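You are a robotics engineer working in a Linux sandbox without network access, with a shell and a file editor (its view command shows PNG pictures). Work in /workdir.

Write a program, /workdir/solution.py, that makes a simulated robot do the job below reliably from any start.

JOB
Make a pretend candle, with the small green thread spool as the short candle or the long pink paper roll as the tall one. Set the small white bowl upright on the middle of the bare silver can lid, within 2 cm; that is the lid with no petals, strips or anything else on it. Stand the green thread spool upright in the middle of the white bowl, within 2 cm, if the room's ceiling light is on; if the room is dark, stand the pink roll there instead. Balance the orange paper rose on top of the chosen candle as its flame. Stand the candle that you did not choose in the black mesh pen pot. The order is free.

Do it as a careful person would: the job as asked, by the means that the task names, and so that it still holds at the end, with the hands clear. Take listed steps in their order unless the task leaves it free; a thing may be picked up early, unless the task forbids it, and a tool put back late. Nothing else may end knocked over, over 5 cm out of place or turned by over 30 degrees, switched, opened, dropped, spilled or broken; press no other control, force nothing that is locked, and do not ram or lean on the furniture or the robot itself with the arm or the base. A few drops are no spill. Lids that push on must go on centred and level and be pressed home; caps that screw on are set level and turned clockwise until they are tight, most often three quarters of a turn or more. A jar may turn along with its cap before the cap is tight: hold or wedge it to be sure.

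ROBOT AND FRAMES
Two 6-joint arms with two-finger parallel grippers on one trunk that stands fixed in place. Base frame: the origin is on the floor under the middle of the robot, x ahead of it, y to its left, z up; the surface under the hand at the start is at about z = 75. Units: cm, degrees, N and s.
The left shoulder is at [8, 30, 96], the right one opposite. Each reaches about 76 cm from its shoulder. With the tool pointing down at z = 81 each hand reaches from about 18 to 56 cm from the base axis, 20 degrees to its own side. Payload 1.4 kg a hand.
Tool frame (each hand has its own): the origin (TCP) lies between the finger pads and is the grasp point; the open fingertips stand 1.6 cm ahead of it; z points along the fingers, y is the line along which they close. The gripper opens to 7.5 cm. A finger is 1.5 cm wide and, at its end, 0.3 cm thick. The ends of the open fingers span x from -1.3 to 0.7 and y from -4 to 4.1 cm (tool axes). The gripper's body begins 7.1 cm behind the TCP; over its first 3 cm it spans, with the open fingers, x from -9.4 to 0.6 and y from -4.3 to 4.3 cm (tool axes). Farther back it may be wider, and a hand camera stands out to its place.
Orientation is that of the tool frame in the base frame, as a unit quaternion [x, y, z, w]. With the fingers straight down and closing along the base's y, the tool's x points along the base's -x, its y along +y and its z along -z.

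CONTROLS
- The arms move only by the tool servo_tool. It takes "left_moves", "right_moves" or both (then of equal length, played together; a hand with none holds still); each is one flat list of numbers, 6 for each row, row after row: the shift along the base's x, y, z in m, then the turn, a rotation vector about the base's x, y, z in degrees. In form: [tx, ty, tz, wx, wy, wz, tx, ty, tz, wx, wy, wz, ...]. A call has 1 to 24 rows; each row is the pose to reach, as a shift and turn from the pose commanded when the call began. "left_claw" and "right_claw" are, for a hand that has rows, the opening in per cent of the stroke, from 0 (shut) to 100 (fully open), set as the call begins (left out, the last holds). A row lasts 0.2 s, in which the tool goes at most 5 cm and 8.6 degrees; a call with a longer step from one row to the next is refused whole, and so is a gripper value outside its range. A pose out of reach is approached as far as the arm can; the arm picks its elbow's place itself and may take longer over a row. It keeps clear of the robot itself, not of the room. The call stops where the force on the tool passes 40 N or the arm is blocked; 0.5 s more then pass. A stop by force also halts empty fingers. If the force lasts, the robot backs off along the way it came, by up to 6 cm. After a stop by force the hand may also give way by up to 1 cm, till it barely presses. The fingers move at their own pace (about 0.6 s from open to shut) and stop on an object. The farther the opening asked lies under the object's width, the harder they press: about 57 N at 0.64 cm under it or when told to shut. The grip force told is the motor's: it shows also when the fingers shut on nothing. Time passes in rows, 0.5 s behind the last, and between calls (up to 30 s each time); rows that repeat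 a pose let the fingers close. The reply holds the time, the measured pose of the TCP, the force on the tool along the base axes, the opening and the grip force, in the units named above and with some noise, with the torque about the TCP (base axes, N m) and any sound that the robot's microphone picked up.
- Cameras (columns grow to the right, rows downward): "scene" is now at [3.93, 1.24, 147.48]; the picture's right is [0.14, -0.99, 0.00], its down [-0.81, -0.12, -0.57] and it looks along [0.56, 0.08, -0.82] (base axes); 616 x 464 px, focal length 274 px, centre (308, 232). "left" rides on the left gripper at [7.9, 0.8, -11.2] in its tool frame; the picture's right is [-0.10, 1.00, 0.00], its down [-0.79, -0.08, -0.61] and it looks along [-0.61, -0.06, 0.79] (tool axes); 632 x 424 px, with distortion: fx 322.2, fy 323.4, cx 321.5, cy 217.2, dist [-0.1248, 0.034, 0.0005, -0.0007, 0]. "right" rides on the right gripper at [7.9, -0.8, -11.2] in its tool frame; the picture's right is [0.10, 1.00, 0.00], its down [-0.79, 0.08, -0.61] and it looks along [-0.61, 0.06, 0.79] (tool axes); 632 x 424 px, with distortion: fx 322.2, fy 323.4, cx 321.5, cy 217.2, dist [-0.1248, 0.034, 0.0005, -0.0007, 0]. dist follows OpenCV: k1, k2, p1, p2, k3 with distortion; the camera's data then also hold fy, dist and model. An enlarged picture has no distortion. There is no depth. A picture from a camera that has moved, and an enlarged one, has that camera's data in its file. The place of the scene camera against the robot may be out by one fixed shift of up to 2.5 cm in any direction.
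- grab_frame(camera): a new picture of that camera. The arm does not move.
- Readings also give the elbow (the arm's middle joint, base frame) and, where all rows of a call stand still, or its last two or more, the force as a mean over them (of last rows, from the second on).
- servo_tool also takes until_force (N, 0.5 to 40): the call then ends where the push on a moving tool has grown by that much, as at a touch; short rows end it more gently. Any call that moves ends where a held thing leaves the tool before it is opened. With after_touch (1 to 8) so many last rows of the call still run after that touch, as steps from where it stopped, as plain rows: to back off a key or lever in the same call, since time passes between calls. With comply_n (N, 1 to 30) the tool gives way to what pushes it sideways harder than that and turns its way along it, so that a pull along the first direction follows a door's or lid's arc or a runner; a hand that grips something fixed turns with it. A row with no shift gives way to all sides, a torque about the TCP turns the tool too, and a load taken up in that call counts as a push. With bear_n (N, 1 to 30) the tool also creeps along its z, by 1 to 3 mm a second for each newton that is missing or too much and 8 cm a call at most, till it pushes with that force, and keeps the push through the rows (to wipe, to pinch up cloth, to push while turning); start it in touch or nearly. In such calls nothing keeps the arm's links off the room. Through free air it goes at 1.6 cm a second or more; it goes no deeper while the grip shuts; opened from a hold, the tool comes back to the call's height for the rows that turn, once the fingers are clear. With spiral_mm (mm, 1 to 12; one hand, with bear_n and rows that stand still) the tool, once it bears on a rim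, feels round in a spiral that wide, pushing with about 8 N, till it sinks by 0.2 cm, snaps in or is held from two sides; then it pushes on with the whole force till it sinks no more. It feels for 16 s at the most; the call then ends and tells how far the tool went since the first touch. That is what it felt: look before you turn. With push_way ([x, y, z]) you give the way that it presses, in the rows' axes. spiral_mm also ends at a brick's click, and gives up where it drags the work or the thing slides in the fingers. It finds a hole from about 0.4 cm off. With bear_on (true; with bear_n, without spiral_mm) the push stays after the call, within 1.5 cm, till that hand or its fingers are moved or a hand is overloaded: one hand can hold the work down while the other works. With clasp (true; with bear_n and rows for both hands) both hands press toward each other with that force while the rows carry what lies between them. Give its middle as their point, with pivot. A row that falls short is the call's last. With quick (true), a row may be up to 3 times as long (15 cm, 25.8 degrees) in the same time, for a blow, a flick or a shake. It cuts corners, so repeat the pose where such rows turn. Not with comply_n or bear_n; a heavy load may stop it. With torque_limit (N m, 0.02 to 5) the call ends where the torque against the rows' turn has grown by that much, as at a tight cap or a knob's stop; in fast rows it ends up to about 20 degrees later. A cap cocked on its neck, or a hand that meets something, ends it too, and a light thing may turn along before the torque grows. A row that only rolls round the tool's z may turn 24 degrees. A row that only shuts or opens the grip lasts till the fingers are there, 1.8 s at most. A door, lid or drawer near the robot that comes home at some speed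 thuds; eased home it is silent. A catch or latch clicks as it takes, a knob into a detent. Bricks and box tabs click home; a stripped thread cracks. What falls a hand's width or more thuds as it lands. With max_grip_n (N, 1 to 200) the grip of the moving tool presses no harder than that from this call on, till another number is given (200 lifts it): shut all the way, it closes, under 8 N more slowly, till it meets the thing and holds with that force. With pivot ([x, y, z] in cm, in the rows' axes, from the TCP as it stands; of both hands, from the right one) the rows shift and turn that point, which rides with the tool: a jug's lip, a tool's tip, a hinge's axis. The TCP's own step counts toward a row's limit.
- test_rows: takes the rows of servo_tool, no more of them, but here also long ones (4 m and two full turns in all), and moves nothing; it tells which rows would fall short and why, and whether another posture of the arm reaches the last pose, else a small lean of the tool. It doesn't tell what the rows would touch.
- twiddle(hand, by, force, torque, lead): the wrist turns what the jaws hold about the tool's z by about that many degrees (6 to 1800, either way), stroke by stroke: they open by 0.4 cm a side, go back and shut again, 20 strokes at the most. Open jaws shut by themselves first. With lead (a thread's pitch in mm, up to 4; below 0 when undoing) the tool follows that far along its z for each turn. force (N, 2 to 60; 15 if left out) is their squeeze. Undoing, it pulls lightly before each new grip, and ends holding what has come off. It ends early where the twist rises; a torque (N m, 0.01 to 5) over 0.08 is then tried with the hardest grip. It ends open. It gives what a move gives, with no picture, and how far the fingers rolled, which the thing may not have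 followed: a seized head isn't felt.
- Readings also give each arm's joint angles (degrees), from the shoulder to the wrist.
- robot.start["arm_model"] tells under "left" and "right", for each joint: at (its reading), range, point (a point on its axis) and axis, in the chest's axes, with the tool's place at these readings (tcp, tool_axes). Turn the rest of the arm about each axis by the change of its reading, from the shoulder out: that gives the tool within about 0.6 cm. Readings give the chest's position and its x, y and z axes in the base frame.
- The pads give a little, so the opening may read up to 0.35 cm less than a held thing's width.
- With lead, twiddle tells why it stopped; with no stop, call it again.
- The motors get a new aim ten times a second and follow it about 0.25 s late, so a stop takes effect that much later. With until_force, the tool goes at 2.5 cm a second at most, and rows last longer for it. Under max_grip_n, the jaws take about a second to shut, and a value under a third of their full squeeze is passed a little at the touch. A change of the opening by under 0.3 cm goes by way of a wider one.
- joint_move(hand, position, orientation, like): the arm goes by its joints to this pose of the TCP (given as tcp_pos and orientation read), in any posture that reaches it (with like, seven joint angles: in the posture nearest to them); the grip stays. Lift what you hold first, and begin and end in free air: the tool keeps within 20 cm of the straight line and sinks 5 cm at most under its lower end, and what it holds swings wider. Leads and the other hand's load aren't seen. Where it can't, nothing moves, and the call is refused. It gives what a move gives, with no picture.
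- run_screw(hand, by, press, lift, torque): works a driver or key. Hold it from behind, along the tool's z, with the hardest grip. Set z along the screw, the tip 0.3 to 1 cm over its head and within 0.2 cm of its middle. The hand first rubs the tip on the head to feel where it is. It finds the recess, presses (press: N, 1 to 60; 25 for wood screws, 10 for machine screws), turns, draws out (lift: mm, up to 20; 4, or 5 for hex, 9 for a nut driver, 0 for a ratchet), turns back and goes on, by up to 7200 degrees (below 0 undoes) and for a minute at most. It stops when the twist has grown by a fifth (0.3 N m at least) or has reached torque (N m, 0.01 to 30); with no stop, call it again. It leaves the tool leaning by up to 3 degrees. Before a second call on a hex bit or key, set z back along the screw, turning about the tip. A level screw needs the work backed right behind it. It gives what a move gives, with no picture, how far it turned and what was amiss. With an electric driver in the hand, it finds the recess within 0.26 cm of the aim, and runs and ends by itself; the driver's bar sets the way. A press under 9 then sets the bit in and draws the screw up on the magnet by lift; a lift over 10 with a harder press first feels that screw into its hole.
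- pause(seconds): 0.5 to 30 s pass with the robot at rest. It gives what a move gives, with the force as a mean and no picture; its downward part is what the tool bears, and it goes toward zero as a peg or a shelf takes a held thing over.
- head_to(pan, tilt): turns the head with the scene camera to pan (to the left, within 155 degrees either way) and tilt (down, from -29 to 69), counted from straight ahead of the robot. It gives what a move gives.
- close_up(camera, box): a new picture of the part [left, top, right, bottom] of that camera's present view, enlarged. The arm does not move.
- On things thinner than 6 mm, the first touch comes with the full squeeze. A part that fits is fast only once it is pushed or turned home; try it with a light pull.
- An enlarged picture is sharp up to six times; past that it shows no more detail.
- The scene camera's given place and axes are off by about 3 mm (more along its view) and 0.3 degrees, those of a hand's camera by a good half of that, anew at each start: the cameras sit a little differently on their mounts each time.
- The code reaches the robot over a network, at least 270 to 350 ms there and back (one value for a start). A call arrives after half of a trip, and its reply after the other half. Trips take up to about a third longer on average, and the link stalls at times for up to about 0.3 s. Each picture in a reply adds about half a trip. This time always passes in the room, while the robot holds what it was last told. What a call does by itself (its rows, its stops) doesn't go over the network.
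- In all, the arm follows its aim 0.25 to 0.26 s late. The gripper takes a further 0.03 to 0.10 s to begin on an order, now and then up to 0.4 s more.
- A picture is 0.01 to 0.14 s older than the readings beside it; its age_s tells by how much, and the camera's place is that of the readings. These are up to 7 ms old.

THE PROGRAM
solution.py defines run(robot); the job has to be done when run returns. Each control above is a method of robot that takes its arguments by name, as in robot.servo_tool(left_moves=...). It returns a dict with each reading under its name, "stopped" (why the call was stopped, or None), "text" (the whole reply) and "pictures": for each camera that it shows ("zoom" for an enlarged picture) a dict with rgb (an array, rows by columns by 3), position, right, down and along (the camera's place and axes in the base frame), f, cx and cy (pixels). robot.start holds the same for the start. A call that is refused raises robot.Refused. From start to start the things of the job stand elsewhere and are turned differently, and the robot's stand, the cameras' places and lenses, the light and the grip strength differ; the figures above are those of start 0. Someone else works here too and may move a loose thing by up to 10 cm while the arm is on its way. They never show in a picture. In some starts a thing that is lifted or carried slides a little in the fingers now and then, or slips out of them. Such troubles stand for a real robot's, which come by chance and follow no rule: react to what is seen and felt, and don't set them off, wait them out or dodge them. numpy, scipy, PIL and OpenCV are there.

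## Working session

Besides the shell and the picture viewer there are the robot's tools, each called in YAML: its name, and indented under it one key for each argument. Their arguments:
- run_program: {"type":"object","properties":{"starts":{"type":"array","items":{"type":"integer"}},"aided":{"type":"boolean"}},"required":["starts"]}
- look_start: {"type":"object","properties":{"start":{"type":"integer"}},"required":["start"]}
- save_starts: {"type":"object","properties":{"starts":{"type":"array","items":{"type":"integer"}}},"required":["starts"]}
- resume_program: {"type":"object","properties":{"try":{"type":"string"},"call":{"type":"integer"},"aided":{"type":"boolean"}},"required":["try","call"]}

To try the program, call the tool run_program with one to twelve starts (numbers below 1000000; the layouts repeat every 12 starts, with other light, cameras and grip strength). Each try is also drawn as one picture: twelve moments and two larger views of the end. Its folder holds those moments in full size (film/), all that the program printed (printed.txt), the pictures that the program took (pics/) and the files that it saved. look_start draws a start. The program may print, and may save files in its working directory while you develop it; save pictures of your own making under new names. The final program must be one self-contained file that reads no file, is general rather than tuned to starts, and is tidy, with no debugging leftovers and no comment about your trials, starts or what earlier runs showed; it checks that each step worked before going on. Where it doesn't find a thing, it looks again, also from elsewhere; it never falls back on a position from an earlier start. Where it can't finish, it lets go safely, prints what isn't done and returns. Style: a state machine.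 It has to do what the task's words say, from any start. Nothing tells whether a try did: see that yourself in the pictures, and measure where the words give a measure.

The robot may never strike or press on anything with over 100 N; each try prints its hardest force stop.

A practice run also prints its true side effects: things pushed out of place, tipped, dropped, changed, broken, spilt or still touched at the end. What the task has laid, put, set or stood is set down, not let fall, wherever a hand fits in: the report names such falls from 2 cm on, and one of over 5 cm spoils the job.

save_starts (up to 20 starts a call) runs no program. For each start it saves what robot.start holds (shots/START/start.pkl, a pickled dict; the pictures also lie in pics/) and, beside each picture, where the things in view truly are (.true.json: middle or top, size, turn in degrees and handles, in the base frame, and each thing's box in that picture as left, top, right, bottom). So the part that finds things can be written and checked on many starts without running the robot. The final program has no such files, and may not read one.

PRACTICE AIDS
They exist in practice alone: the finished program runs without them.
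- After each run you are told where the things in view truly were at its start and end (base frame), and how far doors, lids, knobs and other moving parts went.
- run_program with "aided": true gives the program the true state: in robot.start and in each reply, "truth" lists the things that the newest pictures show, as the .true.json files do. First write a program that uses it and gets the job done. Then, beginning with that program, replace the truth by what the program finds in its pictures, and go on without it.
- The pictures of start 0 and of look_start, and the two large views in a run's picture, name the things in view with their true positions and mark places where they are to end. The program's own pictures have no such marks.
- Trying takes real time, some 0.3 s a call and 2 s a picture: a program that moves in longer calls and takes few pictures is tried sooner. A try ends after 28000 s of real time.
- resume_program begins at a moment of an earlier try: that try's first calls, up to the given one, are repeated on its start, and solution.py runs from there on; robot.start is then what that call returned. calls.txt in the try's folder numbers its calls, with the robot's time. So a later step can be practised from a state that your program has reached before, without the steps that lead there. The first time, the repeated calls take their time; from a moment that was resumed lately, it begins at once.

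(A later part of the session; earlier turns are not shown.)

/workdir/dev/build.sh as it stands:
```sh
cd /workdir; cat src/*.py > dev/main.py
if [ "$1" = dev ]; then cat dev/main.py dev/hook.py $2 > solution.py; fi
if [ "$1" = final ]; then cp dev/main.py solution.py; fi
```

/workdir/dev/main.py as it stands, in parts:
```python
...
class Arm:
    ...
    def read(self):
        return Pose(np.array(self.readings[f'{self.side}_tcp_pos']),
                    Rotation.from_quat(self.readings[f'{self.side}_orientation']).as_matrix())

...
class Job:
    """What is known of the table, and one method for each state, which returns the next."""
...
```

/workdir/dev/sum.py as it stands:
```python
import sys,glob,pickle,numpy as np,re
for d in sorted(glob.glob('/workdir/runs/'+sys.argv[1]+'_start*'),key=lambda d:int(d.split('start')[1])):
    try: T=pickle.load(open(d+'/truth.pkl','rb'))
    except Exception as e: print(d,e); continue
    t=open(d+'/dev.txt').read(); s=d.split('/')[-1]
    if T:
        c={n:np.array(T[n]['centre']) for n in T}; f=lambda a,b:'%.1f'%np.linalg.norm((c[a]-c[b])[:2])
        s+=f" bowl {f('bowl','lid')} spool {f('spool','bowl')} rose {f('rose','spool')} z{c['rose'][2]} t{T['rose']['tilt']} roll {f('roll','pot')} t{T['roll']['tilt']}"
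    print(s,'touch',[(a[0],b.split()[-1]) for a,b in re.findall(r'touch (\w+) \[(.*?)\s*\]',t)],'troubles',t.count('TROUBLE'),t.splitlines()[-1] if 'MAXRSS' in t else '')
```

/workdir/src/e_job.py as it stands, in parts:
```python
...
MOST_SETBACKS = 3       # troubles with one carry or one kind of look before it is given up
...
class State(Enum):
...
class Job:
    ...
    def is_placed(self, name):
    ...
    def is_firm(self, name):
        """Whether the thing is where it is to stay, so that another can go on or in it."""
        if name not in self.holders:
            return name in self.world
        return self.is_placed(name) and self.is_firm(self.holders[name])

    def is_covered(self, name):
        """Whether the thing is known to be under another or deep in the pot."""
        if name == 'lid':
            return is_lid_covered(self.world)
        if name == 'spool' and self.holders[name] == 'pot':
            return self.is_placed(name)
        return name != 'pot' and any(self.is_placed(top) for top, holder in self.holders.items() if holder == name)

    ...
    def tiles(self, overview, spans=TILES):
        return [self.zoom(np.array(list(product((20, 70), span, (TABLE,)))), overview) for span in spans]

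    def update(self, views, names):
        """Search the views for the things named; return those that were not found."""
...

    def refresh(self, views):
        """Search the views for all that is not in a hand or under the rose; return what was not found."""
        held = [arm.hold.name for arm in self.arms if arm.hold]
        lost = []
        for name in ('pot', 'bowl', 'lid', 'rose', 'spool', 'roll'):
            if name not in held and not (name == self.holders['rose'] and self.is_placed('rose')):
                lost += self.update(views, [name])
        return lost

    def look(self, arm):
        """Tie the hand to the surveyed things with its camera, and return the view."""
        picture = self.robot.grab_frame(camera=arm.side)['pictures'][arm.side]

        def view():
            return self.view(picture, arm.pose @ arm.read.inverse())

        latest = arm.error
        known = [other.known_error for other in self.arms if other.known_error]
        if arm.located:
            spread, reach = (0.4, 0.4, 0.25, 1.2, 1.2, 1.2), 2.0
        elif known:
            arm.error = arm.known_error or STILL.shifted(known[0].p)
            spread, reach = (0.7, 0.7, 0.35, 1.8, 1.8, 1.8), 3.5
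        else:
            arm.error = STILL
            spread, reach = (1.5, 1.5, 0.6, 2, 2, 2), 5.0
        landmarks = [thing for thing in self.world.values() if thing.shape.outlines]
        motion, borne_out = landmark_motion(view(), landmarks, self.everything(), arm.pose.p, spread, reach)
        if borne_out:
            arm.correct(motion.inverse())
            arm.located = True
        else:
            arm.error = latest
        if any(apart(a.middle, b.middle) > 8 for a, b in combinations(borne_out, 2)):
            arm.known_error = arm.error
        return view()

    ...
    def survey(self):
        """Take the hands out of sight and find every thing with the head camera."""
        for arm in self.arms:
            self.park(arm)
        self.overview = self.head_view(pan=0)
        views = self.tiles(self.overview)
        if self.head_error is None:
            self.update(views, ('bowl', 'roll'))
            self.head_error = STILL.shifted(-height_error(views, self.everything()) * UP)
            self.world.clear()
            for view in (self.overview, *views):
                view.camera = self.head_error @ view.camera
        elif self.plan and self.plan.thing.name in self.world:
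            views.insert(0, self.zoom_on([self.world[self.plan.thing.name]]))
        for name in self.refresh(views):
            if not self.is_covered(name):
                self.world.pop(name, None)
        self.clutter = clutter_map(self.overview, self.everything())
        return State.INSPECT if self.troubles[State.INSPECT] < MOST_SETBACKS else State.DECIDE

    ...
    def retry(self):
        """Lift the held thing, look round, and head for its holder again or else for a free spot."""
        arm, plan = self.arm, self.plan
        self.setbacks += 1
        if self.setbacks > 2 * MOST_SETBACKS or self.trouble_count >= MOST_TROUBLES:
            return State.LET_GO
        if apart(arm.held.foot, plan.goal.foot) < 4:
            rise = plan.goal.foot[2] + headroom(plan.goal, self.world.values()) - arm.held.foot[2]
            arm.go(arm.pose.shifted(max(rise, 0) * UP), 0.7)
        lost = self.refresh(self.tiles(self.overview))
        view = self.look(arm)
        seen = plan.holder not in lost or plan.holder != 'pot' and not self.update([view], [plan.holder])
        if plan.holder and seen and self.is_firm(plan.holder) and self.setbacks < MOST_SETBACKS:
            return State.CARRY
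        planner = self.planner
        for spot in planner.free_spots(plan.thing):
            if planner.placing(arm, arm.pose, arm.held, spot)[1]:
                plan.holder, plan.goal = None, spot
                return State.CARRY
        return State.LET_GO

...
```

```bash
cd /workdir; python3 - <<'E'
p='src/e_job.py'; s=open(p).read()
def rep(a,b,n=1):
    global s
    assert s.count(a)>=1,a
    s=s.replace(a,b)
a=s.index("    def refresh("); b=s.index("    def look(")
s=s[:a]+s[b:]
rep('''        for name in self.refresh(views):
            if not self.is_covered(name):
                self.world.pop(name, None)
''','''        for name in ('pot', 'bowl', 'lid', 'rose', 'spool', 'roll'):
            under_rose = name == self.holders['rose'] and self.is_placed('rose')
            if not under_rose and self.update(views, [name]) and not self.is_covered(name):
                self.world.pop(name, None)
''')
rep('''        lost = self.refresh(self.tiles(self.overview))
        view = self.look(arm)
        seen = plan.holder not in lost or plan.holder != 'pot' and not self.update([view], [plan.holder])
        if plan.holder and seen and self.is_firm(plan.holder) and self.setbacks < MOST_SETBACKS:
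            return State.CARRY
''','''        if plan.holder and self.setbacks < MOST_SETBACKS:
            lost = self.update(self.tiles(self.overview), [plan.holder])
            if lost and plan.holder != 'pot':
                lost = self.update([self.look(arm)], lost)
            if not lost and self.is_firm(plan.holder):
                return State.CARRY
''')
rep('''        """Lift the held thing, look round, and head for its holder again or else for a free spot."""''','''        """Lift the held thing, and head for its holder if that can be found again, or else for a free spot."""''')
open(p,'w').write(s)
E
sh dev/build.sh dev dev/fault.py
```

```text
(no output)
```

run_program:
  starts: [11006,31001,41004,30003,37008,33010]
  aided: true

```text
start 11006: the program ran to its end; ended at 490 s after 291 calls; force stops 0; side effects: none; picture: runs/018_start11006/film.png
truly, at the start (base frame, cm): bowl middle [54.5, 8.5, 76.9], turned 9.0 degrees; bare can lid middle [49.1, -4.3, 75.1], turned 26.0 degrees; thread spool middle [44.6, 15.0, 77.1], turned -62.0 degrees; bead bowl top [54.5, 8.5, 75.7], turned 9.0 degrees; paper rose middle [48.5, -19.8, 76.2], turned -83.0 degrees; paper roll middle [32.2, -6.0, 76.1], turned 80.0 degrees; pen pot middle [45.2, -37.1, 79.9], turned 23.0 degrees; water bowl middle [44.0, 51.0, 77.8], turned -90.0 degrees; hot glue stick middle [68.1, 33.8, 88.4], slid to 0.0 (shut 0.0, open 4.4); glue gun switch middle [72.0, 34.5, 90.7], slid to 0.0 (shut 0.0, open 1.2); paper sheet middle [72.0, -32.0, 75.1]; glue gun middle [77.1, 35.4, 83.8], turned 10.0 degrees; sponge middle [62.5, 55.0, 76.6]; battery pack middle [75.0, 35.0, 76.1], turned 10.0 degrees; paper sheet middle [73.3, -14.9, 75.0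]; can lid with two petals middle [81.0, -21.9, 79.1], turned -90.0 degrees
truly, at the end (base frame, cm): bowl middle [48.4, -3.4, 77.0], turned -25.0 degrees; bare can lid middle [49.1, -4.3, 75.1], turned 26.0 degrees; thread spool middle [48.7, -3.3, 78.0], turned 171.0 degrees; bead bowl top [48.4, -3.4, 75.9], turned -25.0 degrees; paper rose middle [49.0, -3.1, 81.3], turned -73.0 degrees; paper roll middle [45.0, -36.5, 85.6], turned 38.0 degrees; pen pot middle [45.2, -37.1, 79.9], turned 23.0 degrees; water bowl middle [44.0, 51.0, 77.8], turned -90.0 degrees
truly, parts that move: hot glue stick slides from 0 (shut) to 44 (open) mm: 0 at the start, 0 to 0 on the way, 0 at the end; glue gun switch slides from 0 (shut) to 12 (open) mm: 0 at the start, 0 to 0 on the way, 0 at the end; glue gun trigger slides from 0 (shut) to 10 (open) mm: -0 at the start, -0 to -0 on the way, -0 at the end
FAULT spool@bowl
The room is lit, so the spool is the candle.
Moving the bowl to the lid with the left hand.
Moving the spool to the bowl with the left hand.
Trouble while in SET_DOWN: injected drop
Taking a closer look at the spool.
Moving the spool to a free spot with the left hand.
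Moving the spool to the bowl with the left hand.
Moving the rose to the spool with the right hand.
Moving the roll to the pot with the right hand.
The candle is made and the spare one stands in the pen pot.

start 31001: the program ran to its end; ended at 558 s after 304 calls; force stops 0; side effects: none; picture: runs/018_start31001/film.png
truly, at the start (base frame, cm): bowl middle [39.5, 27.9, 76.9], turned -24.0 degrees; bare can lid middle [48.3, 7.7, 75.1], turned 164.0 degrees; thread spool middle [27.4, 22.7, 77.1], turned 7.0 degrees; bead bowl top [39.5, 27.9, 75.7], turned -24.0 degrees; paper rose middle [50.8, -7.8, 76.2], turned 101.0 degrees; paper roll middle [35.8, -16.5, 76.1], turned 99.0 degrees; pen pot middle [45.4, -21.9, 79.9], turned 62.0 degrees; water bowl middle [39.0, 56.0, 77.8], turned -90.0 degrees; paper sheet middle [67.0, -27.0, 75.1]; glue gun middle [72.1, 40.4, 83.8], turned 10.0 degrees; battery pack middle [70.0, 40.0, 76.1], turned 10.0 degrees; sponge middle [57.5, 60.0, 76.6]; paper scrap middle [72.4, 15.0, 79.0]; paper sheet middle [68.3, -9.9, 75.0]; wiping cloth middle [74.9, 20.3, 75.1]; can lid with two petals middle [76.0, -16.9, 79.1], turned -90.0 degrees
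truly, at the end (base frame, cm): bowl middle [48.5, 7.7, 77.0], turned -56.0 degrees; bare can lid middle [48.3, 7.7, 75.1], turned 164.0 degrees; thread spool middle [48.3, 7.7, 78.0], turned 159.0 degrees; bead bowl top [48.5, 7.7, 75.9], turned -56.0 degrees; paper rose middle [48.0, 7.4, 81.3], turned 101.0 degrees; paper roll middle [45.5, -22.2, 85.6], turned 83.0 degrees; pen pot middle [45.4, -21.9, 79.9], turned 62.0 degrees; water bowl middle [39.0, 56.0, 77.8], turned -90.0 degrees; hot glue stick middle [63.1, 38.8, 88.4], slid to 0.0 (shut 0.0, open 4.4); sponge middle [57.5, 60.0, 76.6]
truly, parts that move: hot glue stick slides from 0 (shut) to 44 (open) mm: 0 at the start, 0 to 0 on the way, 0 at the end; glue gun switch slides from 0 (shut) to 12 (open) mm: 0 at the start, 0 to 0 on the way, 0 at the end; glue gun trigger slides from 0 (shut) to 10 (open) mm: -0 at the start, -0 to -0 on the way, -0 at the end
FAULT spool@bowl
The room is lit, so the spool is the candle.
Moving the bowl to the lid with the left hand.
Moving the spool to the bowl with the right hand.
Trouble while in SET_DOWN: injected drop
Taking a closer look at the spool.
Moving the spool to a free spot with the right hand.
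Moving the spool to a free spot with the left hand.
Moving the spool to the bowl with the left hand.
Moving the rose to the spool with the right hand.
Moving the roll to the pot with the right hand.
The candle is made and the spare one stands in the pen pot.

start 41004: the program ran to its end; ended at 513 s after 291 calls; force stops 0; side effects: none; picture: runs/018_start41004/film.png
truly, at the start (base frame, cm): bowl middle [44.2, 21.2, 76.9], turned -67.0 degrees; bare can lid middle [49.7, 6.2, 75.1], turned 176.0 degrees; thread spool middle [37.5, 8.9, 77.1], turned 36.0 degrees; bead bowl top [44.2, 21.2, 75.7], turned -67.0 degrees; paper rose middle [55.6, -3.0, 76.2], turned -34.0 degrees; paper roll middle [41.4, -7.6, 76.1], turned 39.0 degrees; pen pot middle [50.8, -26.4, 79.9], turned -47.0 degrees; water bowl middle [44.0, 56.0, 77.8], turned -90.0 degrees; paper sheet middle [72.0, -27.0, 75.1]; glue gun middle [77.1, 40.4, 83.8], turned 10.0 degrees; battery pack middle [75.0, 40.0, 76.1], turned 10.0 degrees; sponge middle [62.5, 60.0, 76.6]; paper sheet middle [73.3, -9.9, 75.0]; paper scrap middle [77.4, 15.0, 79.0]; wiping cloth middle [79.9, 20.3, 75.1]; can lid with two petals middle [81.0, -16.9, 79.1], turned -90.0 degrees
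truly, at the end (base frame, cm): bowl middle [49.4, 6.2, 77.0], turned -61.0 degrees; bare can lid middle [49.7, 6.2, 75.1], turned 176.0 degrees; thread spool middle [49.3, 6.2, 78.0], turned -148.0 degrees; bead bowl top [49.4, 6.2, 75.9], turned -61.0 degrees; paper rose middle [49.3, 6.3, 81.3], turned 7.0 degrees; paper roll middle [50.9, -26.5, 85.6], turned 56.0 degrees; pen pot middle [50.8, -26.4, 79.9], turned -47.0 degrees; water bowl middle [44.0, 56.0, 77.8], turned -90.0 degrees; hot glue stick middle [68.1, 38.8, 88.4], slid to 0.0 (shut 0.0, open 4.4)
truly, parts that move: hot glue stick slides from 0 (shut) to 44 (open) mm: 0 at the start, 0 to 0 on the way, 0 at the end; glue gun trigger slides from 0 (shut) to 10 (open) mm: -0 at the start, -0 to -0 on the way, -0 at the end
FAULT spool@bowl
The room is lit, so the spool is the candle.
Moving the bowl to the lid with the left hand.
Trouble while in APPROACH: the bowl is not where it was
Taking a closer look at the bowl.
Moving the bowl to the lid with the left hand.
Moving the spool to the bowl with the left hand.
Trouble while in SET_DOWN: injected drop
Taking a closer look at the spool.
Moving the spool to a free spot with the left hand.
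Moving the spool to the bowl with the left hand.
Moving the rose to the spool with the right hand.
Moving the roll to the pot with the right hand.
The candle is made and the spare one stands in the pen pot.

start 30003: the program ran to its end; ended at 434 s after 246 calls; force stops 0; side effects: none; picture: runs/018_start30003/film.png
truly, at the start (base frame, cm): bowl middle [43.0, 25.5, 76.9], turned -94.0 degrees; bare can lid middle [43.6, 12.1, 75.1], turned -13.0 degrees; thread spool middle [33.9, 25.5, 77.1], turned 137.0 degrees; bead bowl top [43.0, 25.5, 75.7], turned -94.0 degrees; paper rose middle [47.1, -10.2, 76.2], turned 17.0 degrees; paper roll middle [35.0, -6.0, 76.1], turned -90.0 degrees; pen pot middle [50.7, -22.6, 79.9], turned 107.0 degrees; water bowl middle [39.0, 56.0, 77.8], turned -90.0 degrees; paper sheet middle [67.0, -27.0, 75.1]; glue gun middle [72.1, 40.4, 83.8], turned 10.0 degrees; battery pack middle [70.0, 40.0, 76.1], turned 10.0 degrees; sponge middle [57.5, 60.0, 76.6]; paper scrap middle [72.4, 15.0, 79.0]; paper sheet middle [68.3, -9.9, 75.0]; wiping cloth middle [74.9, 20.3, 75.1]; paper scrap middle [74.2, 12.5, 79.0]
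truly, at the end (base frame, cm): bowl middle [44.0, 12.1, 77.0], turned -94.0 degrees; bare can lid middle [43.6, 12.1, 75.1], turned -13.0 degrees; thread spool middle [44.3, 11.8, 78.0], turned 136.0 degrees; bead bowl top [44.0, 12.1, 75.9], turned -94.0 degrees; paper rose middle [44.3, 11.9, 81.3], turned 47.0 degrees; paper roll middle [50.9, -22.5, 85.6], turned 156.0 degrees; pen pot middle [50.7, -22.6, 79.9], turned 107.0 degrees; water bowl middle [39.0, 56.0, 77.8], turned -90.0 degrees; sponge middle [57.5, 60.0, 76.6]
truly, parts that move: hot glue stick slides from 0 (shut) to 44 (open) mm: 0 at the start, 0 to 0 on the way, 0 at the end
FAULT spool@table
The room is lit, so the spool is the candle.
Moving the bowl to the lid with the left hand.
Moving the spool to the bowl with the left hand.
Trouble while in CARRY: injected drop
Taking a closer look at the spool.
Moving the spool to a free spot with the left hand.
Moving the spool to the bowl with the left hand.
Moving the rose to the spool with the left hand.
Moving the roll to the pot with the left hand.
The candle is made and the spare one stands in the pen pot.

start 37008: the program ran to its end; ended at 395 s after 222 calls; force stops 0; side effects: none; picture: runs/018_start37008/film.png
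truly, at the start (base frame, cm): bowl middle [44.2, 21.2, 76.9], turned -67.0 degrees; bare can lid middle [49.7, 6.2, 75.1], turned 176.0 degrees; thread spool middle [37.5, 8.9, 77.1], turned 36.0 degrees; bead bowl top [44.2, 21.2, 75.7], turned -67.0 degrees; paper rose middle [55.6, -3.0, 76.2], turned -34.0 degrees; paper roll middle [41.4, -7.6, 76.1], turned 39.0 degrees; pen pot middle [50.8, -26.4, 79.9], turned -47.0 degrees; water bowl middle [44.0, 56.0, 77.8], turned -90.0 degrees; paper sheet middle [72.0, -27.0, 75.1]; glue gun middle [77.1, 40.4, 83.8], turned 10.0 degrees; battery pack middle [75.0, 40.0, 76.1], turned 10.0 degrees; sponge middle [62.5, 60.0, 76.6]; paper sheet middle [73.3, -9.9, 75.0]; paper scrap middle [77.4, 15.0, 79.0]; wiping cloth middle [79.9, 20.3, 75.1]; paper scrap middle [79.2, 12.5, 79.0]
truly, at the end (base frame, cm): bowl middle [50.0, 5.7, 77.0], turned -63.0 degrees; bare can lid middle [49.7, 6.2, 75.1], turned 176.0 degrees; thread spool middle [49.9, 5.6, 78.0], turned 178.0 degrees; bead bowl top [50.0, 5.7, 75.9], turned -63.0 degrees; paper rose middle [49.8, 5.7, 81.3], turned 15.0 degrees; paper roll middle [50.6, -26.0, 85.6], turned 67.0 degrees; pen pot middle [50.8, -26.4, 79.9], turned -47.0 degrees; water bowl middle [44.0, 56.0, 77.8], turned -90.0 degrees; hot glue stick middle [68.1, 38.8, 88.4], slid to 0.0 (shut 0.0, open 4.4)
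truly, parts that move: hot glue stick slides from 0 (shut) to 44 (open) mm: 0 at the start, 0 to 0 on the way, 0 at the end
FAULT spool@far
The room is lit, so the spool is the candle.
Moving the bowl to the lid with the left hand.
Moving the spool to the bowl with the right hand.
Trouble while in CARRY: injected drop
Taking a closer look at the spool.
Moving the spool to the bowl with the left hand.
Moving the rose to the spool with the right hand.
Moving the roll to the pot with the right hand.
The candle is made and the spare one stands in the pen pot.

start 33010: the program ran to its end; ended at 372 s after 220 calls; force stops 0; side effects: none; picture: runs/018_start33010/film.png
truly, at the start (base frame, cm): bowl middle [36.3, 23.5, 76.9], turned -96.0 degrees; bare can lid middle [45.6, 6.7, 75.1], turned -64.0 degrees; thread spool middle [28.7, 6.5, 77.1], turned 50.0 degrees; bead bowl top [36.3, 23.5, 75.7], turned -96.0 degrees; paper rose middle [48.3, -12.3, 76.2], turned 180.0 degrees; paper roll middle [32.9, -11.4, 76.1], turned -8.0 degrees; pen pot middle [39.9, -27.2, 79.9], turned -170.0 degrees; water bowl middle [39.0, 56.0, 77.8], turned -90.0 degrees; paper sheet middle [67.0, -27.0, 75.1]; glue gun middle [72.1, 40.4, 83.8], turned 10.0 degrees; battery pack middle [70.0, 40.0, 76.1], turned 10.0 degrees; sponge middle [57.5, 60.0, 76.6]; paper scrap middle [72.4, 15.0, 79.0]; paper sheet middle [68.3, -9.9, 75.0]; wiping cloth middle [74.9, 20.3, 75.1]; paper scrap middle [74.2, 12.5, 79.0]
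truly, at the end (base frame, cm): bowl middle [45.0, 6.6, 77.0], turned -112.0 degrees; bare can lid middle [45.6, 6.7, 75.1], turned -64.0 degrees; thread spool middle [45.4, 7.0, 78.0], turned 30.0 degrees; bead bowl top [45.0, 6.6, 75.9], turned -112.0 degrees; paper rose middle [45.4, 7.1, 81.3], turned -151.0 degrees; paper roll middle [41.0, -27.6, 85.6], turned 145.0 degrees; pen pot middle [39.9, -27.2, 79.9], turned -170.0 degrees; water bowl middle [39.0, 56.0, 77.8], turned -90.0 degrees; hot glue stick middle [63.1, 38.8, 88.4], slid to 0.0 (shut 0.0, open 4.4); sponge middle [57.5, 60.0, 76.6]
truly, parts that move: hot glue stick slides from 0 (shut) to 44 (open) mm: 0 at the start, 0 to 0 on the way, 0 at the end; glue gun switch slides from 0 (shut) to 12 (open) mm: 0 at the start, 0 to 0 on the way, 0 at the end
FAULT roll@air
The room is lit, so the spool is the candle.
Moving the bowl to the lid with the left hand.
Moving the spool to the bowl with the right hand.
Moving the rose to the spool with the right hand.
Moving the roll to the pot with the right hand.
Trouble while in CARRY: injected drop
Taking a closer look at the roll.
Moving the roll to the pot with the right hand.
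The candle is made and the spare one stands in the pen pot.
```

```bash
cd /workdir; python3 dev/sum.py 018; python3 - <<'E'
import glob,cv2,numpy as np
v={}
for f in glob.glob('runs/*/pics/000_scene.*g')+glob.glob('shots/*/pics/*scene*.png')+glob.glob('shots/*/*scene*.png'):
    im=cv2.imread(f)
    if im is not None: v[f.split('/')[1].split('start')[-1]]=im.mean()
print(len(v),np.sort(list(v.values())).round())
E
ls runs/018_start11006/pics | head -4
cat > dev/dark.py <<'E'

# ---- practice: act as if the room were dark
_init = Job.__init__
def _i(self, robot):
    _init(self, robot); self.holders = {'bowl': 'lid', 'roll': 'bowl', 'rose': 'roll', 'spool': 'pot'}
Job.__init__ = _i
E
sh dev/build.sh dev dev/dark.py
```

```text
018_start11006 bowl 1.1 spool 0.3 rose 0.4 z81.3 t0 roll 0.6 t90 touch [('F', '-0.07'), ('T', '0.04'), ('T', '0.05'), ('T', '0.49'), ('T', '-1.07')] troubles 0 MAXRSS MB 204 cpu 83
018_start30003 bowl 0.4 spool 0.4 rose 0.1 z81.3 t0 roll 0.2 t90 touch [('T', '0.09'), ('T', '0.05'), ('F', '-0.05'), ('F', '-0.18'), ('T', '0.1')] troubles 0 MAXRSS MB 206 cpu 76
018_start31001 bowl 0.2 spool 0.2 rose 0.4 z81.3 t0 roll 0.3 t90 touch [('F', '-0.12'), ('T', '0.02'), ('T', '0.25'), ('T', '0.09'), ('F', '-0.24'), ('T', '-0.19')] troubles 0 MAXRSS MB 204 cpu 85
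018_start33010 bowl 0.6 spool 0.6 rose 0.1 z81.3 t0 roll 1.2 t90 touch [('F', '-0.17'), ('T', '0.02'), ('F', '-0.09'), ('T', '0.77')] troubles 0 MAXRSS MB 205 cpu 61
018_start37008 bowl 0.6 spool 0.1 rose 0.1 z81.3 t0 roll 0.4 t90 touch [('T', '0.05'), ('F', '-0.12'), ('F', '-0.13'), ('T', '-0.12')] troubles 0 MAXRSS MB 205 cpu 73
018_start41004 bowl 0.3 spool 0.1 rose 0.1 z81.3 t0 roll 0.1 t90 touch [('T', '-0.06'), ('T', '0.88'), ('T', '0.'), ('T', '0.06'), ('T', '0.18')] troubles 1 MAXRSS MB 207 cpu 101
74 [ 92.  94.  95.  98.  98.  98.  99.  99. 100. 100. 101. 101. 101. 101.
 102. 102. 103. 103. 104. 104. 104. 105. 105. 106. 106. 106. 106. 107.
 107. 107. 108. 108. 108. 108. 108. 108. 109. 109. 109. 109. 109. 109.
 110. 110. 110. 111. 112. 112. 112. 113. 113. 113. 113. 113. 114. 114.
 115. 115. 115. 116. 116. 117. 117. 117. 118. 118. 118. 118. 120. 120.
 120. 121. 121. 125.]
000_left.json
000_left.png
000_right.json
000_right.png
```

run_program:
  starts: [36,39,42,45]
  aided: true

```text
start 36: the program ran to its end; ended at 285 s after 159 calls; force stops 0; side effects: none; picture: runs/019_start36/film.png
truly, at the start (base frame, cm): bowl middle [44.2, 21.2, 76.9], turned -67.0 degrees; bare can lid middle [49.7, 6.2, 75.1], turned 176.0 degrees; thread spool middle [37.5, 8.9, 77.1], turned 36.0 degrees; bead bowl top [44.2, 21.2, 75.7], turned -67.0 degrees; paper rose middle [55.6, -3.0, 76.2], turned -34.0 degrees; paper roll middle [41.4, -7.6, 76.1], turned 39.0 degrees; pen pot middle [50.8, -26.4, 79.9], turned -47.0 degrees; water bowl middle [44.0, 56.0, 77.8], turned -90.0 degrees; paper sheet middle [72.0, -27.0, 75.1]; glue gun middle [77.1, 40.4, 83.8], turned 10.0 degrees; battery pack middle [75.0, 40.0, 76.1], turned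 10.0 degrees; sponge middle [62.5, 60.0, 76.6]; paper sheet middle [73.3, -9.9, 75.0]; paper scrap middle [77.4, 15.0, 79.0]; wiping cloth middle [79.9, 20.3, 75.1]; paper scrap middle [79.2, 12.5, 79.0]
truly, at the end (base frame, cm): bowl middle [49.8, 5.9, 77.0], turned -80.0 degrees; bare can lid middle [49.7, 6.2, 75.1], turned 176.0 degrees; thread spool middle [37.5, 8.9, 77.1], turned 36.0 degrees; bead bowl top [49.8, 5.9, 75.9], turned -80.0 degrees; paper rose middle [50.2, 6.0, 97.5], turned -78.0 degrees; paper roll middle [49.9, 5.9, 86.1], turned 153.0 degrees; pen pot middle [50.8, -26.4, 79.9], turned -47.0 degrees; water bowl middle [44.0, 56.0, 77.8], turned -90.0 degrees
truly, parts that move: hot glue stick slides from 0 (shut) to 44 (open) mm: 0 at the start, 0 to 0 on the way, 0 at the end; glue gun switch slides from 0 (shut) to 12 (open) mm: 0 at the start, 0 to 0 on the way, 0 at the end
The room is lit, so the spool is the candle.
Moving the bowl to the lid with the left hand.
Moving the roll to the bowl with the right hand.
Moving the rose to the roll with the right hand.
Trouble while in APPROACH: the rose is not where it was
Taking a closer look at the rose.
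Moving the rose to the roll with the right hand.
Not done: the spool is not on or in the pot.

start 39: the program ran to its end; ended at 538 s after 262 calls; force stops 0; side effects: none; picture: runs/019_start39/film.png
truly, at the start (base frame, cm): bowl middle [43.0, 25.5, 76.9], turned -94.0 degrees; bare can lid middle [43.6, 12.1, 75.1], turned -13.0 degrees; thread spool middle [33.9, 25.5, 77.1], turned 137.0 degrees; bead bowl top [43.0, 25.5, 75.7], turned -94.0 degrees; paper rose middle [47.1, -10.2, 76.2], turned 17.0 degrees; paper roll middle [35.0, -6.0, 76.1], turned -90.0 degrees; pen pot middle [50.7, -22.6, 79.9], turned 107.0 degrees; water bowl middle [39.0, 56.0, 77.8], turned -90.0 degrees; paper sheet middle [67.0, -27.0, 75.1]; glue gun middle [72.1, 40.4, 83.8], turned 10.0 degrees; battery pack middle [70.0, 40.0, 76.1], turned 10.0 degrees; sponge middle [57.5, 60.0, 76.6]; paper scrap middle [72.4, 15.0, 79.0]; paper sheet middle [68.3, -9.9, 75.0]; wiping cloth middle [74.9, 20.3, 75.1]; paper scrap middle [74.2, 12.5, 79.0]
truly, at the end (base frame, cm): bowl middle [44.1, 12.4, 77.0], turned -111.0 degrees; bare can lid middle [43.6, 12.1, 75.1], turned -13.0 degrees; thread spool middle [33.9, 25.5, 77.1], turned 137.0 degrees; bead bowl top [44.1, 12.4, 75.9], turned -111.0 degrees; paper rose middle [47.1, -10.2, 76.2], turned 17.0 degrees; paper roll middle [44.1, 12.0, 86.1], turned 115.0 degrees; pen pot middle [50.7, -22.6, 79.9], turned 107.0 degrees; water bowl middle [39.0, 56.0, 77.8], turned -90.0 degrees; sponge middle [57.5, 60.0, 76.6]
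truly, parts that move: hot glue stick slides from 0 (shut) to 44 (open) mm: 0 at the start, 0 to 0 on the way, 0 at the end; glue gun switch slides from 0 (shut) to 12 (open) mm: 0 at the start, 0 to 0 on the way, 0 at the end
The room is lit, so the spool is the candle.
Moving the bowl to the lid with the left hand.
Moving the roll to the bowl with the right hand.
Trouble while in APPROACH: the roll is not where it was
Taking a closer look at the roll.
Moving the roll to the bowl with the right hand.
Taking a closer look at the roll.
Moving the rose to the roll with the left hand.
Trouble while in APPROACH: the left hand has no free way
Taking a closer look at the rose.
Moving the rose to the roll with the left hand.
Trouble while in APPROACH: the left hand has no free way
Taking a closer look at the rose.
Moving the rose to the roll with the left hand.
Trouble while in APPROACH: the left hand has no free way
Taking a closer look at the rose.
Moving the rose to the roll with the left hand.
Trouble while in APPROACH: the left hand has no free way
Taking a closer look at the rose.
Moving the rose to the roll with the left hand.
Trouble while in APPROACH: the left hand has no free way
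Taking a closer look at the rose.
Moving the rose to the roll with the left hand.
Trouble while in APPROACH: the left hand has no free way
Taking a closer look at the rose.
Moving the rose to the roll with the left hand.
Trouble while in APPROACH: the left hand has no free way
Taking a closer look at the rose.
Moving the rose to the roll with the left hand.
Trouble while in APPROACH: the left hand has no free way
Taking a closer look at the rose.
Not done: the rose is not on or in the roll.
Not done: the spool is not on or in the pot.

start 42: the program ran to its end; ended at 394 s after 252 calls; force stops 0; side effects: none; picture: runs/019_start42/film.png
truly, at the start (base frame, cm): bowl middle [44.0, 26.0, 76.9], turned 133.0 degrees; bare can lid middle [43.9, 11.0, 75.1], turned -98.0 degrees; thread spool middle [30.9, 21.5, 77.1], turned 153.0 degrees; bead bowl top [44.0, 26.0, 75.7], turned 133.0 degrees; paper rose middle [35.8, -20.9, 76.2], turned 117.0 degrees; paper roll middle [27.5, -4.3, 76.1], turned -45.0 degrees; pen pot middle [32.7, -29.9, 79.9], turned 2.0 degrees; hot glue stick middle [58.1, 33.8, 88.4], slid to 0.0 (shut 0.0, open 4.4); water bowl middle [34.0, 51.0, 77.8], turned -90.0 degrees; glue gun middle [67.1, 35.4, 83.8], turned 10.0 degrees; paper sheet middle [62.0, -32.0, 75.1]; battery pack middle [65.0, 35.0, 76.1], turned 10.0 degrees; sponge middle [52.5, 55.0, 76.6]; paper sheet middle [63.3, -14.9, 75.0]; can lid with two petals middle [71.0, -21.9, 79.1], turned -90.0 degrees; ruler middle [73.5, -30.4, 79.1], turned -121.0 degrees
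truly, at the end (base frame, cm): bowl middle [43.1, 11.6, 77.0], turned 126.0 degrees; bare can lid middle [44.1, 11.1, 75.1], turned -99.0 degrees; thread spool middle [30.9, 21.5, 77.1], turned 153.0 degrees; bead bowl top [43.1, 11.6, 75.9], turned 126.0 degrees; paper rose middle [43.6, 11.9, 97.5], turned -172.0 degrees; paper roll middle [43.1, 12.0, 86.1], turned -59.0 degrees; pen pot middle [32.7, -29.9, 79.9], turned 2.0 degrees; water bowl middle [34.0, 51.0, 77.8], turned -90.0 degrees; hot glue stick middle [58.1, 33.8, 88.4], slid to 0.0 (shut 0.0, open 4.4); sponge middle [52.5, 55.0, 76.6]; glue gun middle [67.1, 35.4, 83.8], turned 10.0 degrees
truly, parts that move: hot glue stick slides from 0 (shut) to 44 (open) mm: 0 at the start, 0 to 0 on the way, 0 at the end; glue gun switch slides from 0 (shut) to 12 (open) mm: 0 at the start, 0 to 0 on the way, 0 at the end; glue gun trigger slides from 0 (shut) to 10 (open) mm: -0 at the start, -0 to -0 on the way, -0 at the end
The room is lit, so the spool is the candle.
Moving the bowl to the lid with the left hand.
Moving the roll to the bowl with the right hand.
Trouble while in SET_DOWN: something holds the right hand up
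Trouble while in SET_DOWN: something holds the right hand up
Trouble while in SET_DOWN: something holds the right hand up
Moving the roll to the bowl with the left hand.
Moving the rose to the roll with the left hand.
Not done: the spool is not on or in the pot.

start 45: the program ran to its end; ended at 225 s after 128 calls; force stops 0; side effects: none; picture: runs/019_start45/film.png
truly, at the start (base frame, cm): bowl middle [46.5, 16.2, 76.9], turned -21.0 degrees; bare can lid middle [35.6, 1.4, 75.1], turned 127.0 degrees; thread spool middle [26.5, 16.8, 77.1], turned -121.0 degrees; bead bowl top [46.5, 16.2, 75.7], turned -21.0 degrees; paper rose middle [49.3, -5.5, 76.2], turned 56.0 degrees; paper roll middle [36.7, -25.6, 76.1], turned -47.0 degrees; pen pot middle [45.1, -43.1, 79.9], turned -116.0 degrees; hot glue stick middle [63.1, 33.8, 88.4], slid to 0.0 (shut 0.0, open 4.4); water bowl middle [39.0, 51.0, 77.8], turned -90.0 degrees; paper sheet middle [67.0, -32.0, 75.1]; glue gun middle [72.1, 35.4, 83.8], turned 10.0 degrees; sponge middle [57.5, 55.0, 76.6]; battery pack middle [70.0, 35.0, 76.1], turned 10.0 degrees; paper sheet middle [68.3, -14.9, 75.0]; can lid with two petals middle [76.0, -21.9, 79.1], turned -90.0 degrees; paper scrap middle [72.4, 10.0, 79.0]
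truly, at the end (base frame, cm): bowl middle [36.0, 1.1, 77.0], turned -73.0 degrees; bare can lid middle [35.6, 1.4, 75.1], turned 127.0 degrees; thread spool middle [26.5, 16.8, 77.1], turned -121.0 degrees; bead bowl top [36.0, 1.1, 75.9], turned -73.0 degrees; paper rose middle [36.9, 1.8, 97.5], turned 52.0 degrees; paper roll middle [36.3, 1.3, 86.1], turned -34.0 degrees; pen pot middle [45.1, -43.1, 79.9], turned -116.0 degrees; water bowl middle [39.0, 51.0, 77.8], turned -90.0 degrees; sponge middle [57.5, 55.0, 76.6]
truly, parts that move: hot glue stick slides from 0 (shut) to 44 (open) mm: 0 at the start, 0 to 0 on the way, 0 at the end; glue gun switch slides from 0 (shut) to 12 (open) mm: 0 at the start, 0 to 0 on the way, 0 at the end
The room is lit, so the spool is the candle.
Moving the bowl to the lid with the left hand.
Moving the roll to the bowl with the right hand.
Moving the rose to the roll with the right hand.
Not done: the spool is not on or in the pot.
```

```bash
cd /workdir; grep -v '^    #' runs/019_start42/dev.txt | sed -n '/plan roll/,/TROUBLE/p' | head -24 | cut -c1-190; grep -B8 -m1 TROUBLE runs/019_start42/dev.txt | cut -c1-140; for s in 36 45; do grep -v '^    #' runs/019_start$s/dev.txt | grep -B3 touch | tail -9 | cut -c1-170; done; grep -v '^    #' runs/019_start39/dev.txt | grep 'plan\|triang' | cut -c1-160 | head -8
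```

```text
  plan roll bowl right [42.88 12.35 86.05] [0. 0. 1.] pick [30.51 -7.29 76.9 ] [ 0.  0. -1.]
APPROACH #46 t=74.4
  look 12 err [-0.68  0.54 -0.21] [-2.5  0.3 -3.8] {'lid': 0.73, 'rose': 1.0, 'roll': 1.0}
  confirm True roll[-1.23  1.26  0.  ]t90/0 
  look 13 err [-0.78  0.66 -0.25] [-2.4  0.3 -3.6] {'roll': 0.73}
  confirm True roll[-1.23  1.25  0.  ]t90/0 
GRASP #53 t=99.2
  look 15 err [-0.78  0.66 -0.25] [-2.4  0.3 -3.6] {'roll': 0.2}
  load [ 6.1  -0.09  0.61] [ 1.   -0.   -0.01] roll[-1.31  1.34  0.06]t89/1 0.6206896551724138
CARRY #58 t=106.0
AIM #64 t=120.0
  look 16 err [-0.78  0.66 -0.25] [-2.4  0.3 -3.6] {'roll': 0.67}
  load [ 6.07 -0.05  0.62] [-1.    0.01  0.01] roll[-0.63  0.39  0.81]t1/90 0.9333333333333333
  confirm None bowl[-1.22  1.15 -0.  ]t0/0 
  look 17 err [-0.78  0.66 -0.25] [-2.4  0.3 -3.6] {'roll': 0.7}
  load [ 5.96 -0.02  0.63] [-1.    0.01  0.02] roll[-0.74  0.34  0.9 ]t1/91 0.9
  confirm None bowl[-1.22  1.15 -0.  ]t0/0 
SET_DOWN #67 t=122.3
  TROUBLE set_down something holds the right hand up
  plan roll bowl left [41.87 12.72 86.05] [0. 0. 1.] pick [31.22 -2.07 77.1 ] [ 0.01  0.17 -0.98]
APPROACH #159 t=236.6
  look 32 err [-0.73  0.52 -0.51] [ 3.5  0.3 -2.1] {'roll': 1.0}
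  confirm True roll[-1.24  1.2   0.  ]t90/0 
  look 33 err [-0.84  0.59 -0.48] [ 3.4  0.4 -2. ] {'roll': 1.0}
    #72 r 1 [-0.03  0.03 -0.25] [0. 0. 0.] -> [43.41 11.01 93.11] F [-2. -1.  4.] w 2.06  
    #73 r 1 [-0.03  0.01 -0.25] [0. 0. 0.] -> [43.35 11.07 93.12] F [-1. -1.  4.] w 2.06  
    #74 r 1 [ 0.01 -0.02 -0.25] [0. 0. 0.] -> [43.38 11.05 93.1 ] F [-2. -1.  3.] w 2.06  
    #75 r 1 [-0.01 -0.01 -0.25] [0. 0. 0.] -> [43.39 11.05 93.08] F [-2. -1.  4.] w 2.06  
    #76 r 1 [-0.01 -0.01 -0.25] [0. 0. 0.] -> [43.43 11.05 93.03] F [-3. -2.  5.] w 2.06  
    #77 r 1 [-0.04 -0.01 -0.25] [0. 0. 0.] -> [43.4  11.08 93.01] F [-0. -0.  4.] w 2.06  
    #78 r 1 [-0.02 -0.03 -0.25] [0. 0. 0.] -> [43.4  11.08 93.  ] F [-2. -1.  5.] w 2.06  
    #79 r 1 [-0.02 -0.03 -0.25] [0. 0. 0.] -> [43.4  11.09 92.98] F [-1. -0.  5.] w 2.06  
  TROUBLE set_down something holds the right hand up
  load [-2.21 -0.09  2.39] [ 0.86  0.01 -0.51] roll[-1.03  0.98 -0.06]t1/90 0.9454545454545454
  confirm None bowl[-1.09  0.79 -0.  ]t0/0 
SET_DOWN #66 t=123.1
  touch True [ 0.07  0.11 -0.01]
--
  load [0.43 0.08 0.54] [-0.66 -0.   -0.75] rose[-1.75  0.77 -0.1 ]t1/1 1.0
  confirm True roll[-1.2   0.87 -0.05]t2/90 
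SET_DOWN #140 t=259.2
  touch True [ 0.12  0.1  -0.02]
  load [-2.78 -0.03 -0.6 ] [-0.84  0.   -0.54] roll[-0.51 -2.75  0.08]t0/84 0.9310344827586207
  confirm True bowl[ 0.24 -1.84  0.  ]t0/0 
SET_DOWN #69 t=125.3
  touch True [0.11 0.15 0.11]
--
  load [ 0.41 -0.08  0.74] [-0.51 -0.01 -0.86] rose[ 0.1  -1.77  0.26]t1/2 1.0
  confirm True roll[ 0.35 -1.66 -0.05]t0/90 
SET_DOWN #108 t=195.6
  touch True [0.24 0.31 0.03]
  plan bowl lid left [43.29 13.41 77.  ] [0. 0. 1.] pick [39.79 23.28 78.1 ] [ 0.3   0.08 -0.95]
  plan roll bowl right [43.82 13.66 86.05] [0. 0. 1.] pick [34.71 -1.73 76.9 ] [ 0.  0. -1.]
  triangulate 18 ('roll[-0.25  1.3   0.  ]t90/0', array([34.75, -4.7 , 76.1 ]), array([-0.02, -1.  , -0.  ])) {'name': 'paper roll', 'centre': [35.0, -6.0, 76.1
  plan roll bowl right [43.81 13.65 86.05] [0. 0. 1.] pick [34.8 -1.7 76.9] [ 0.  0. -1.]
  triangulate 31 ('roll[-0.01  1.31 -0.05]t1/90', array([44.09, 13.31, 86.05]), array([0.01, 0.  , 1.  ])) {'name': 'paper roll', 'centre': [44.1, 12.0, 86.1], 
  plan rose roll left [44.23 13.34 97.45] [0. 0. 1.] pick [46.86 -9.06 77.14] [ 0.17 -0.47 -0.87]
  triangulate 37 ('rose[-0.34  1.37 -0.  ]t0/0', array([46.76, -8.83, 76.2 ]), array([-0., -0.,  1.])) {'name': 'paper rose', 'centre': [47.1, -10.2, 76.2], 'si
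  plan rose roll left [43.27 13.05 97.44] [0. 0. 1.] pick [46.76 -8.83 77.14] [ 0.17 -0.47 -0.87]
```

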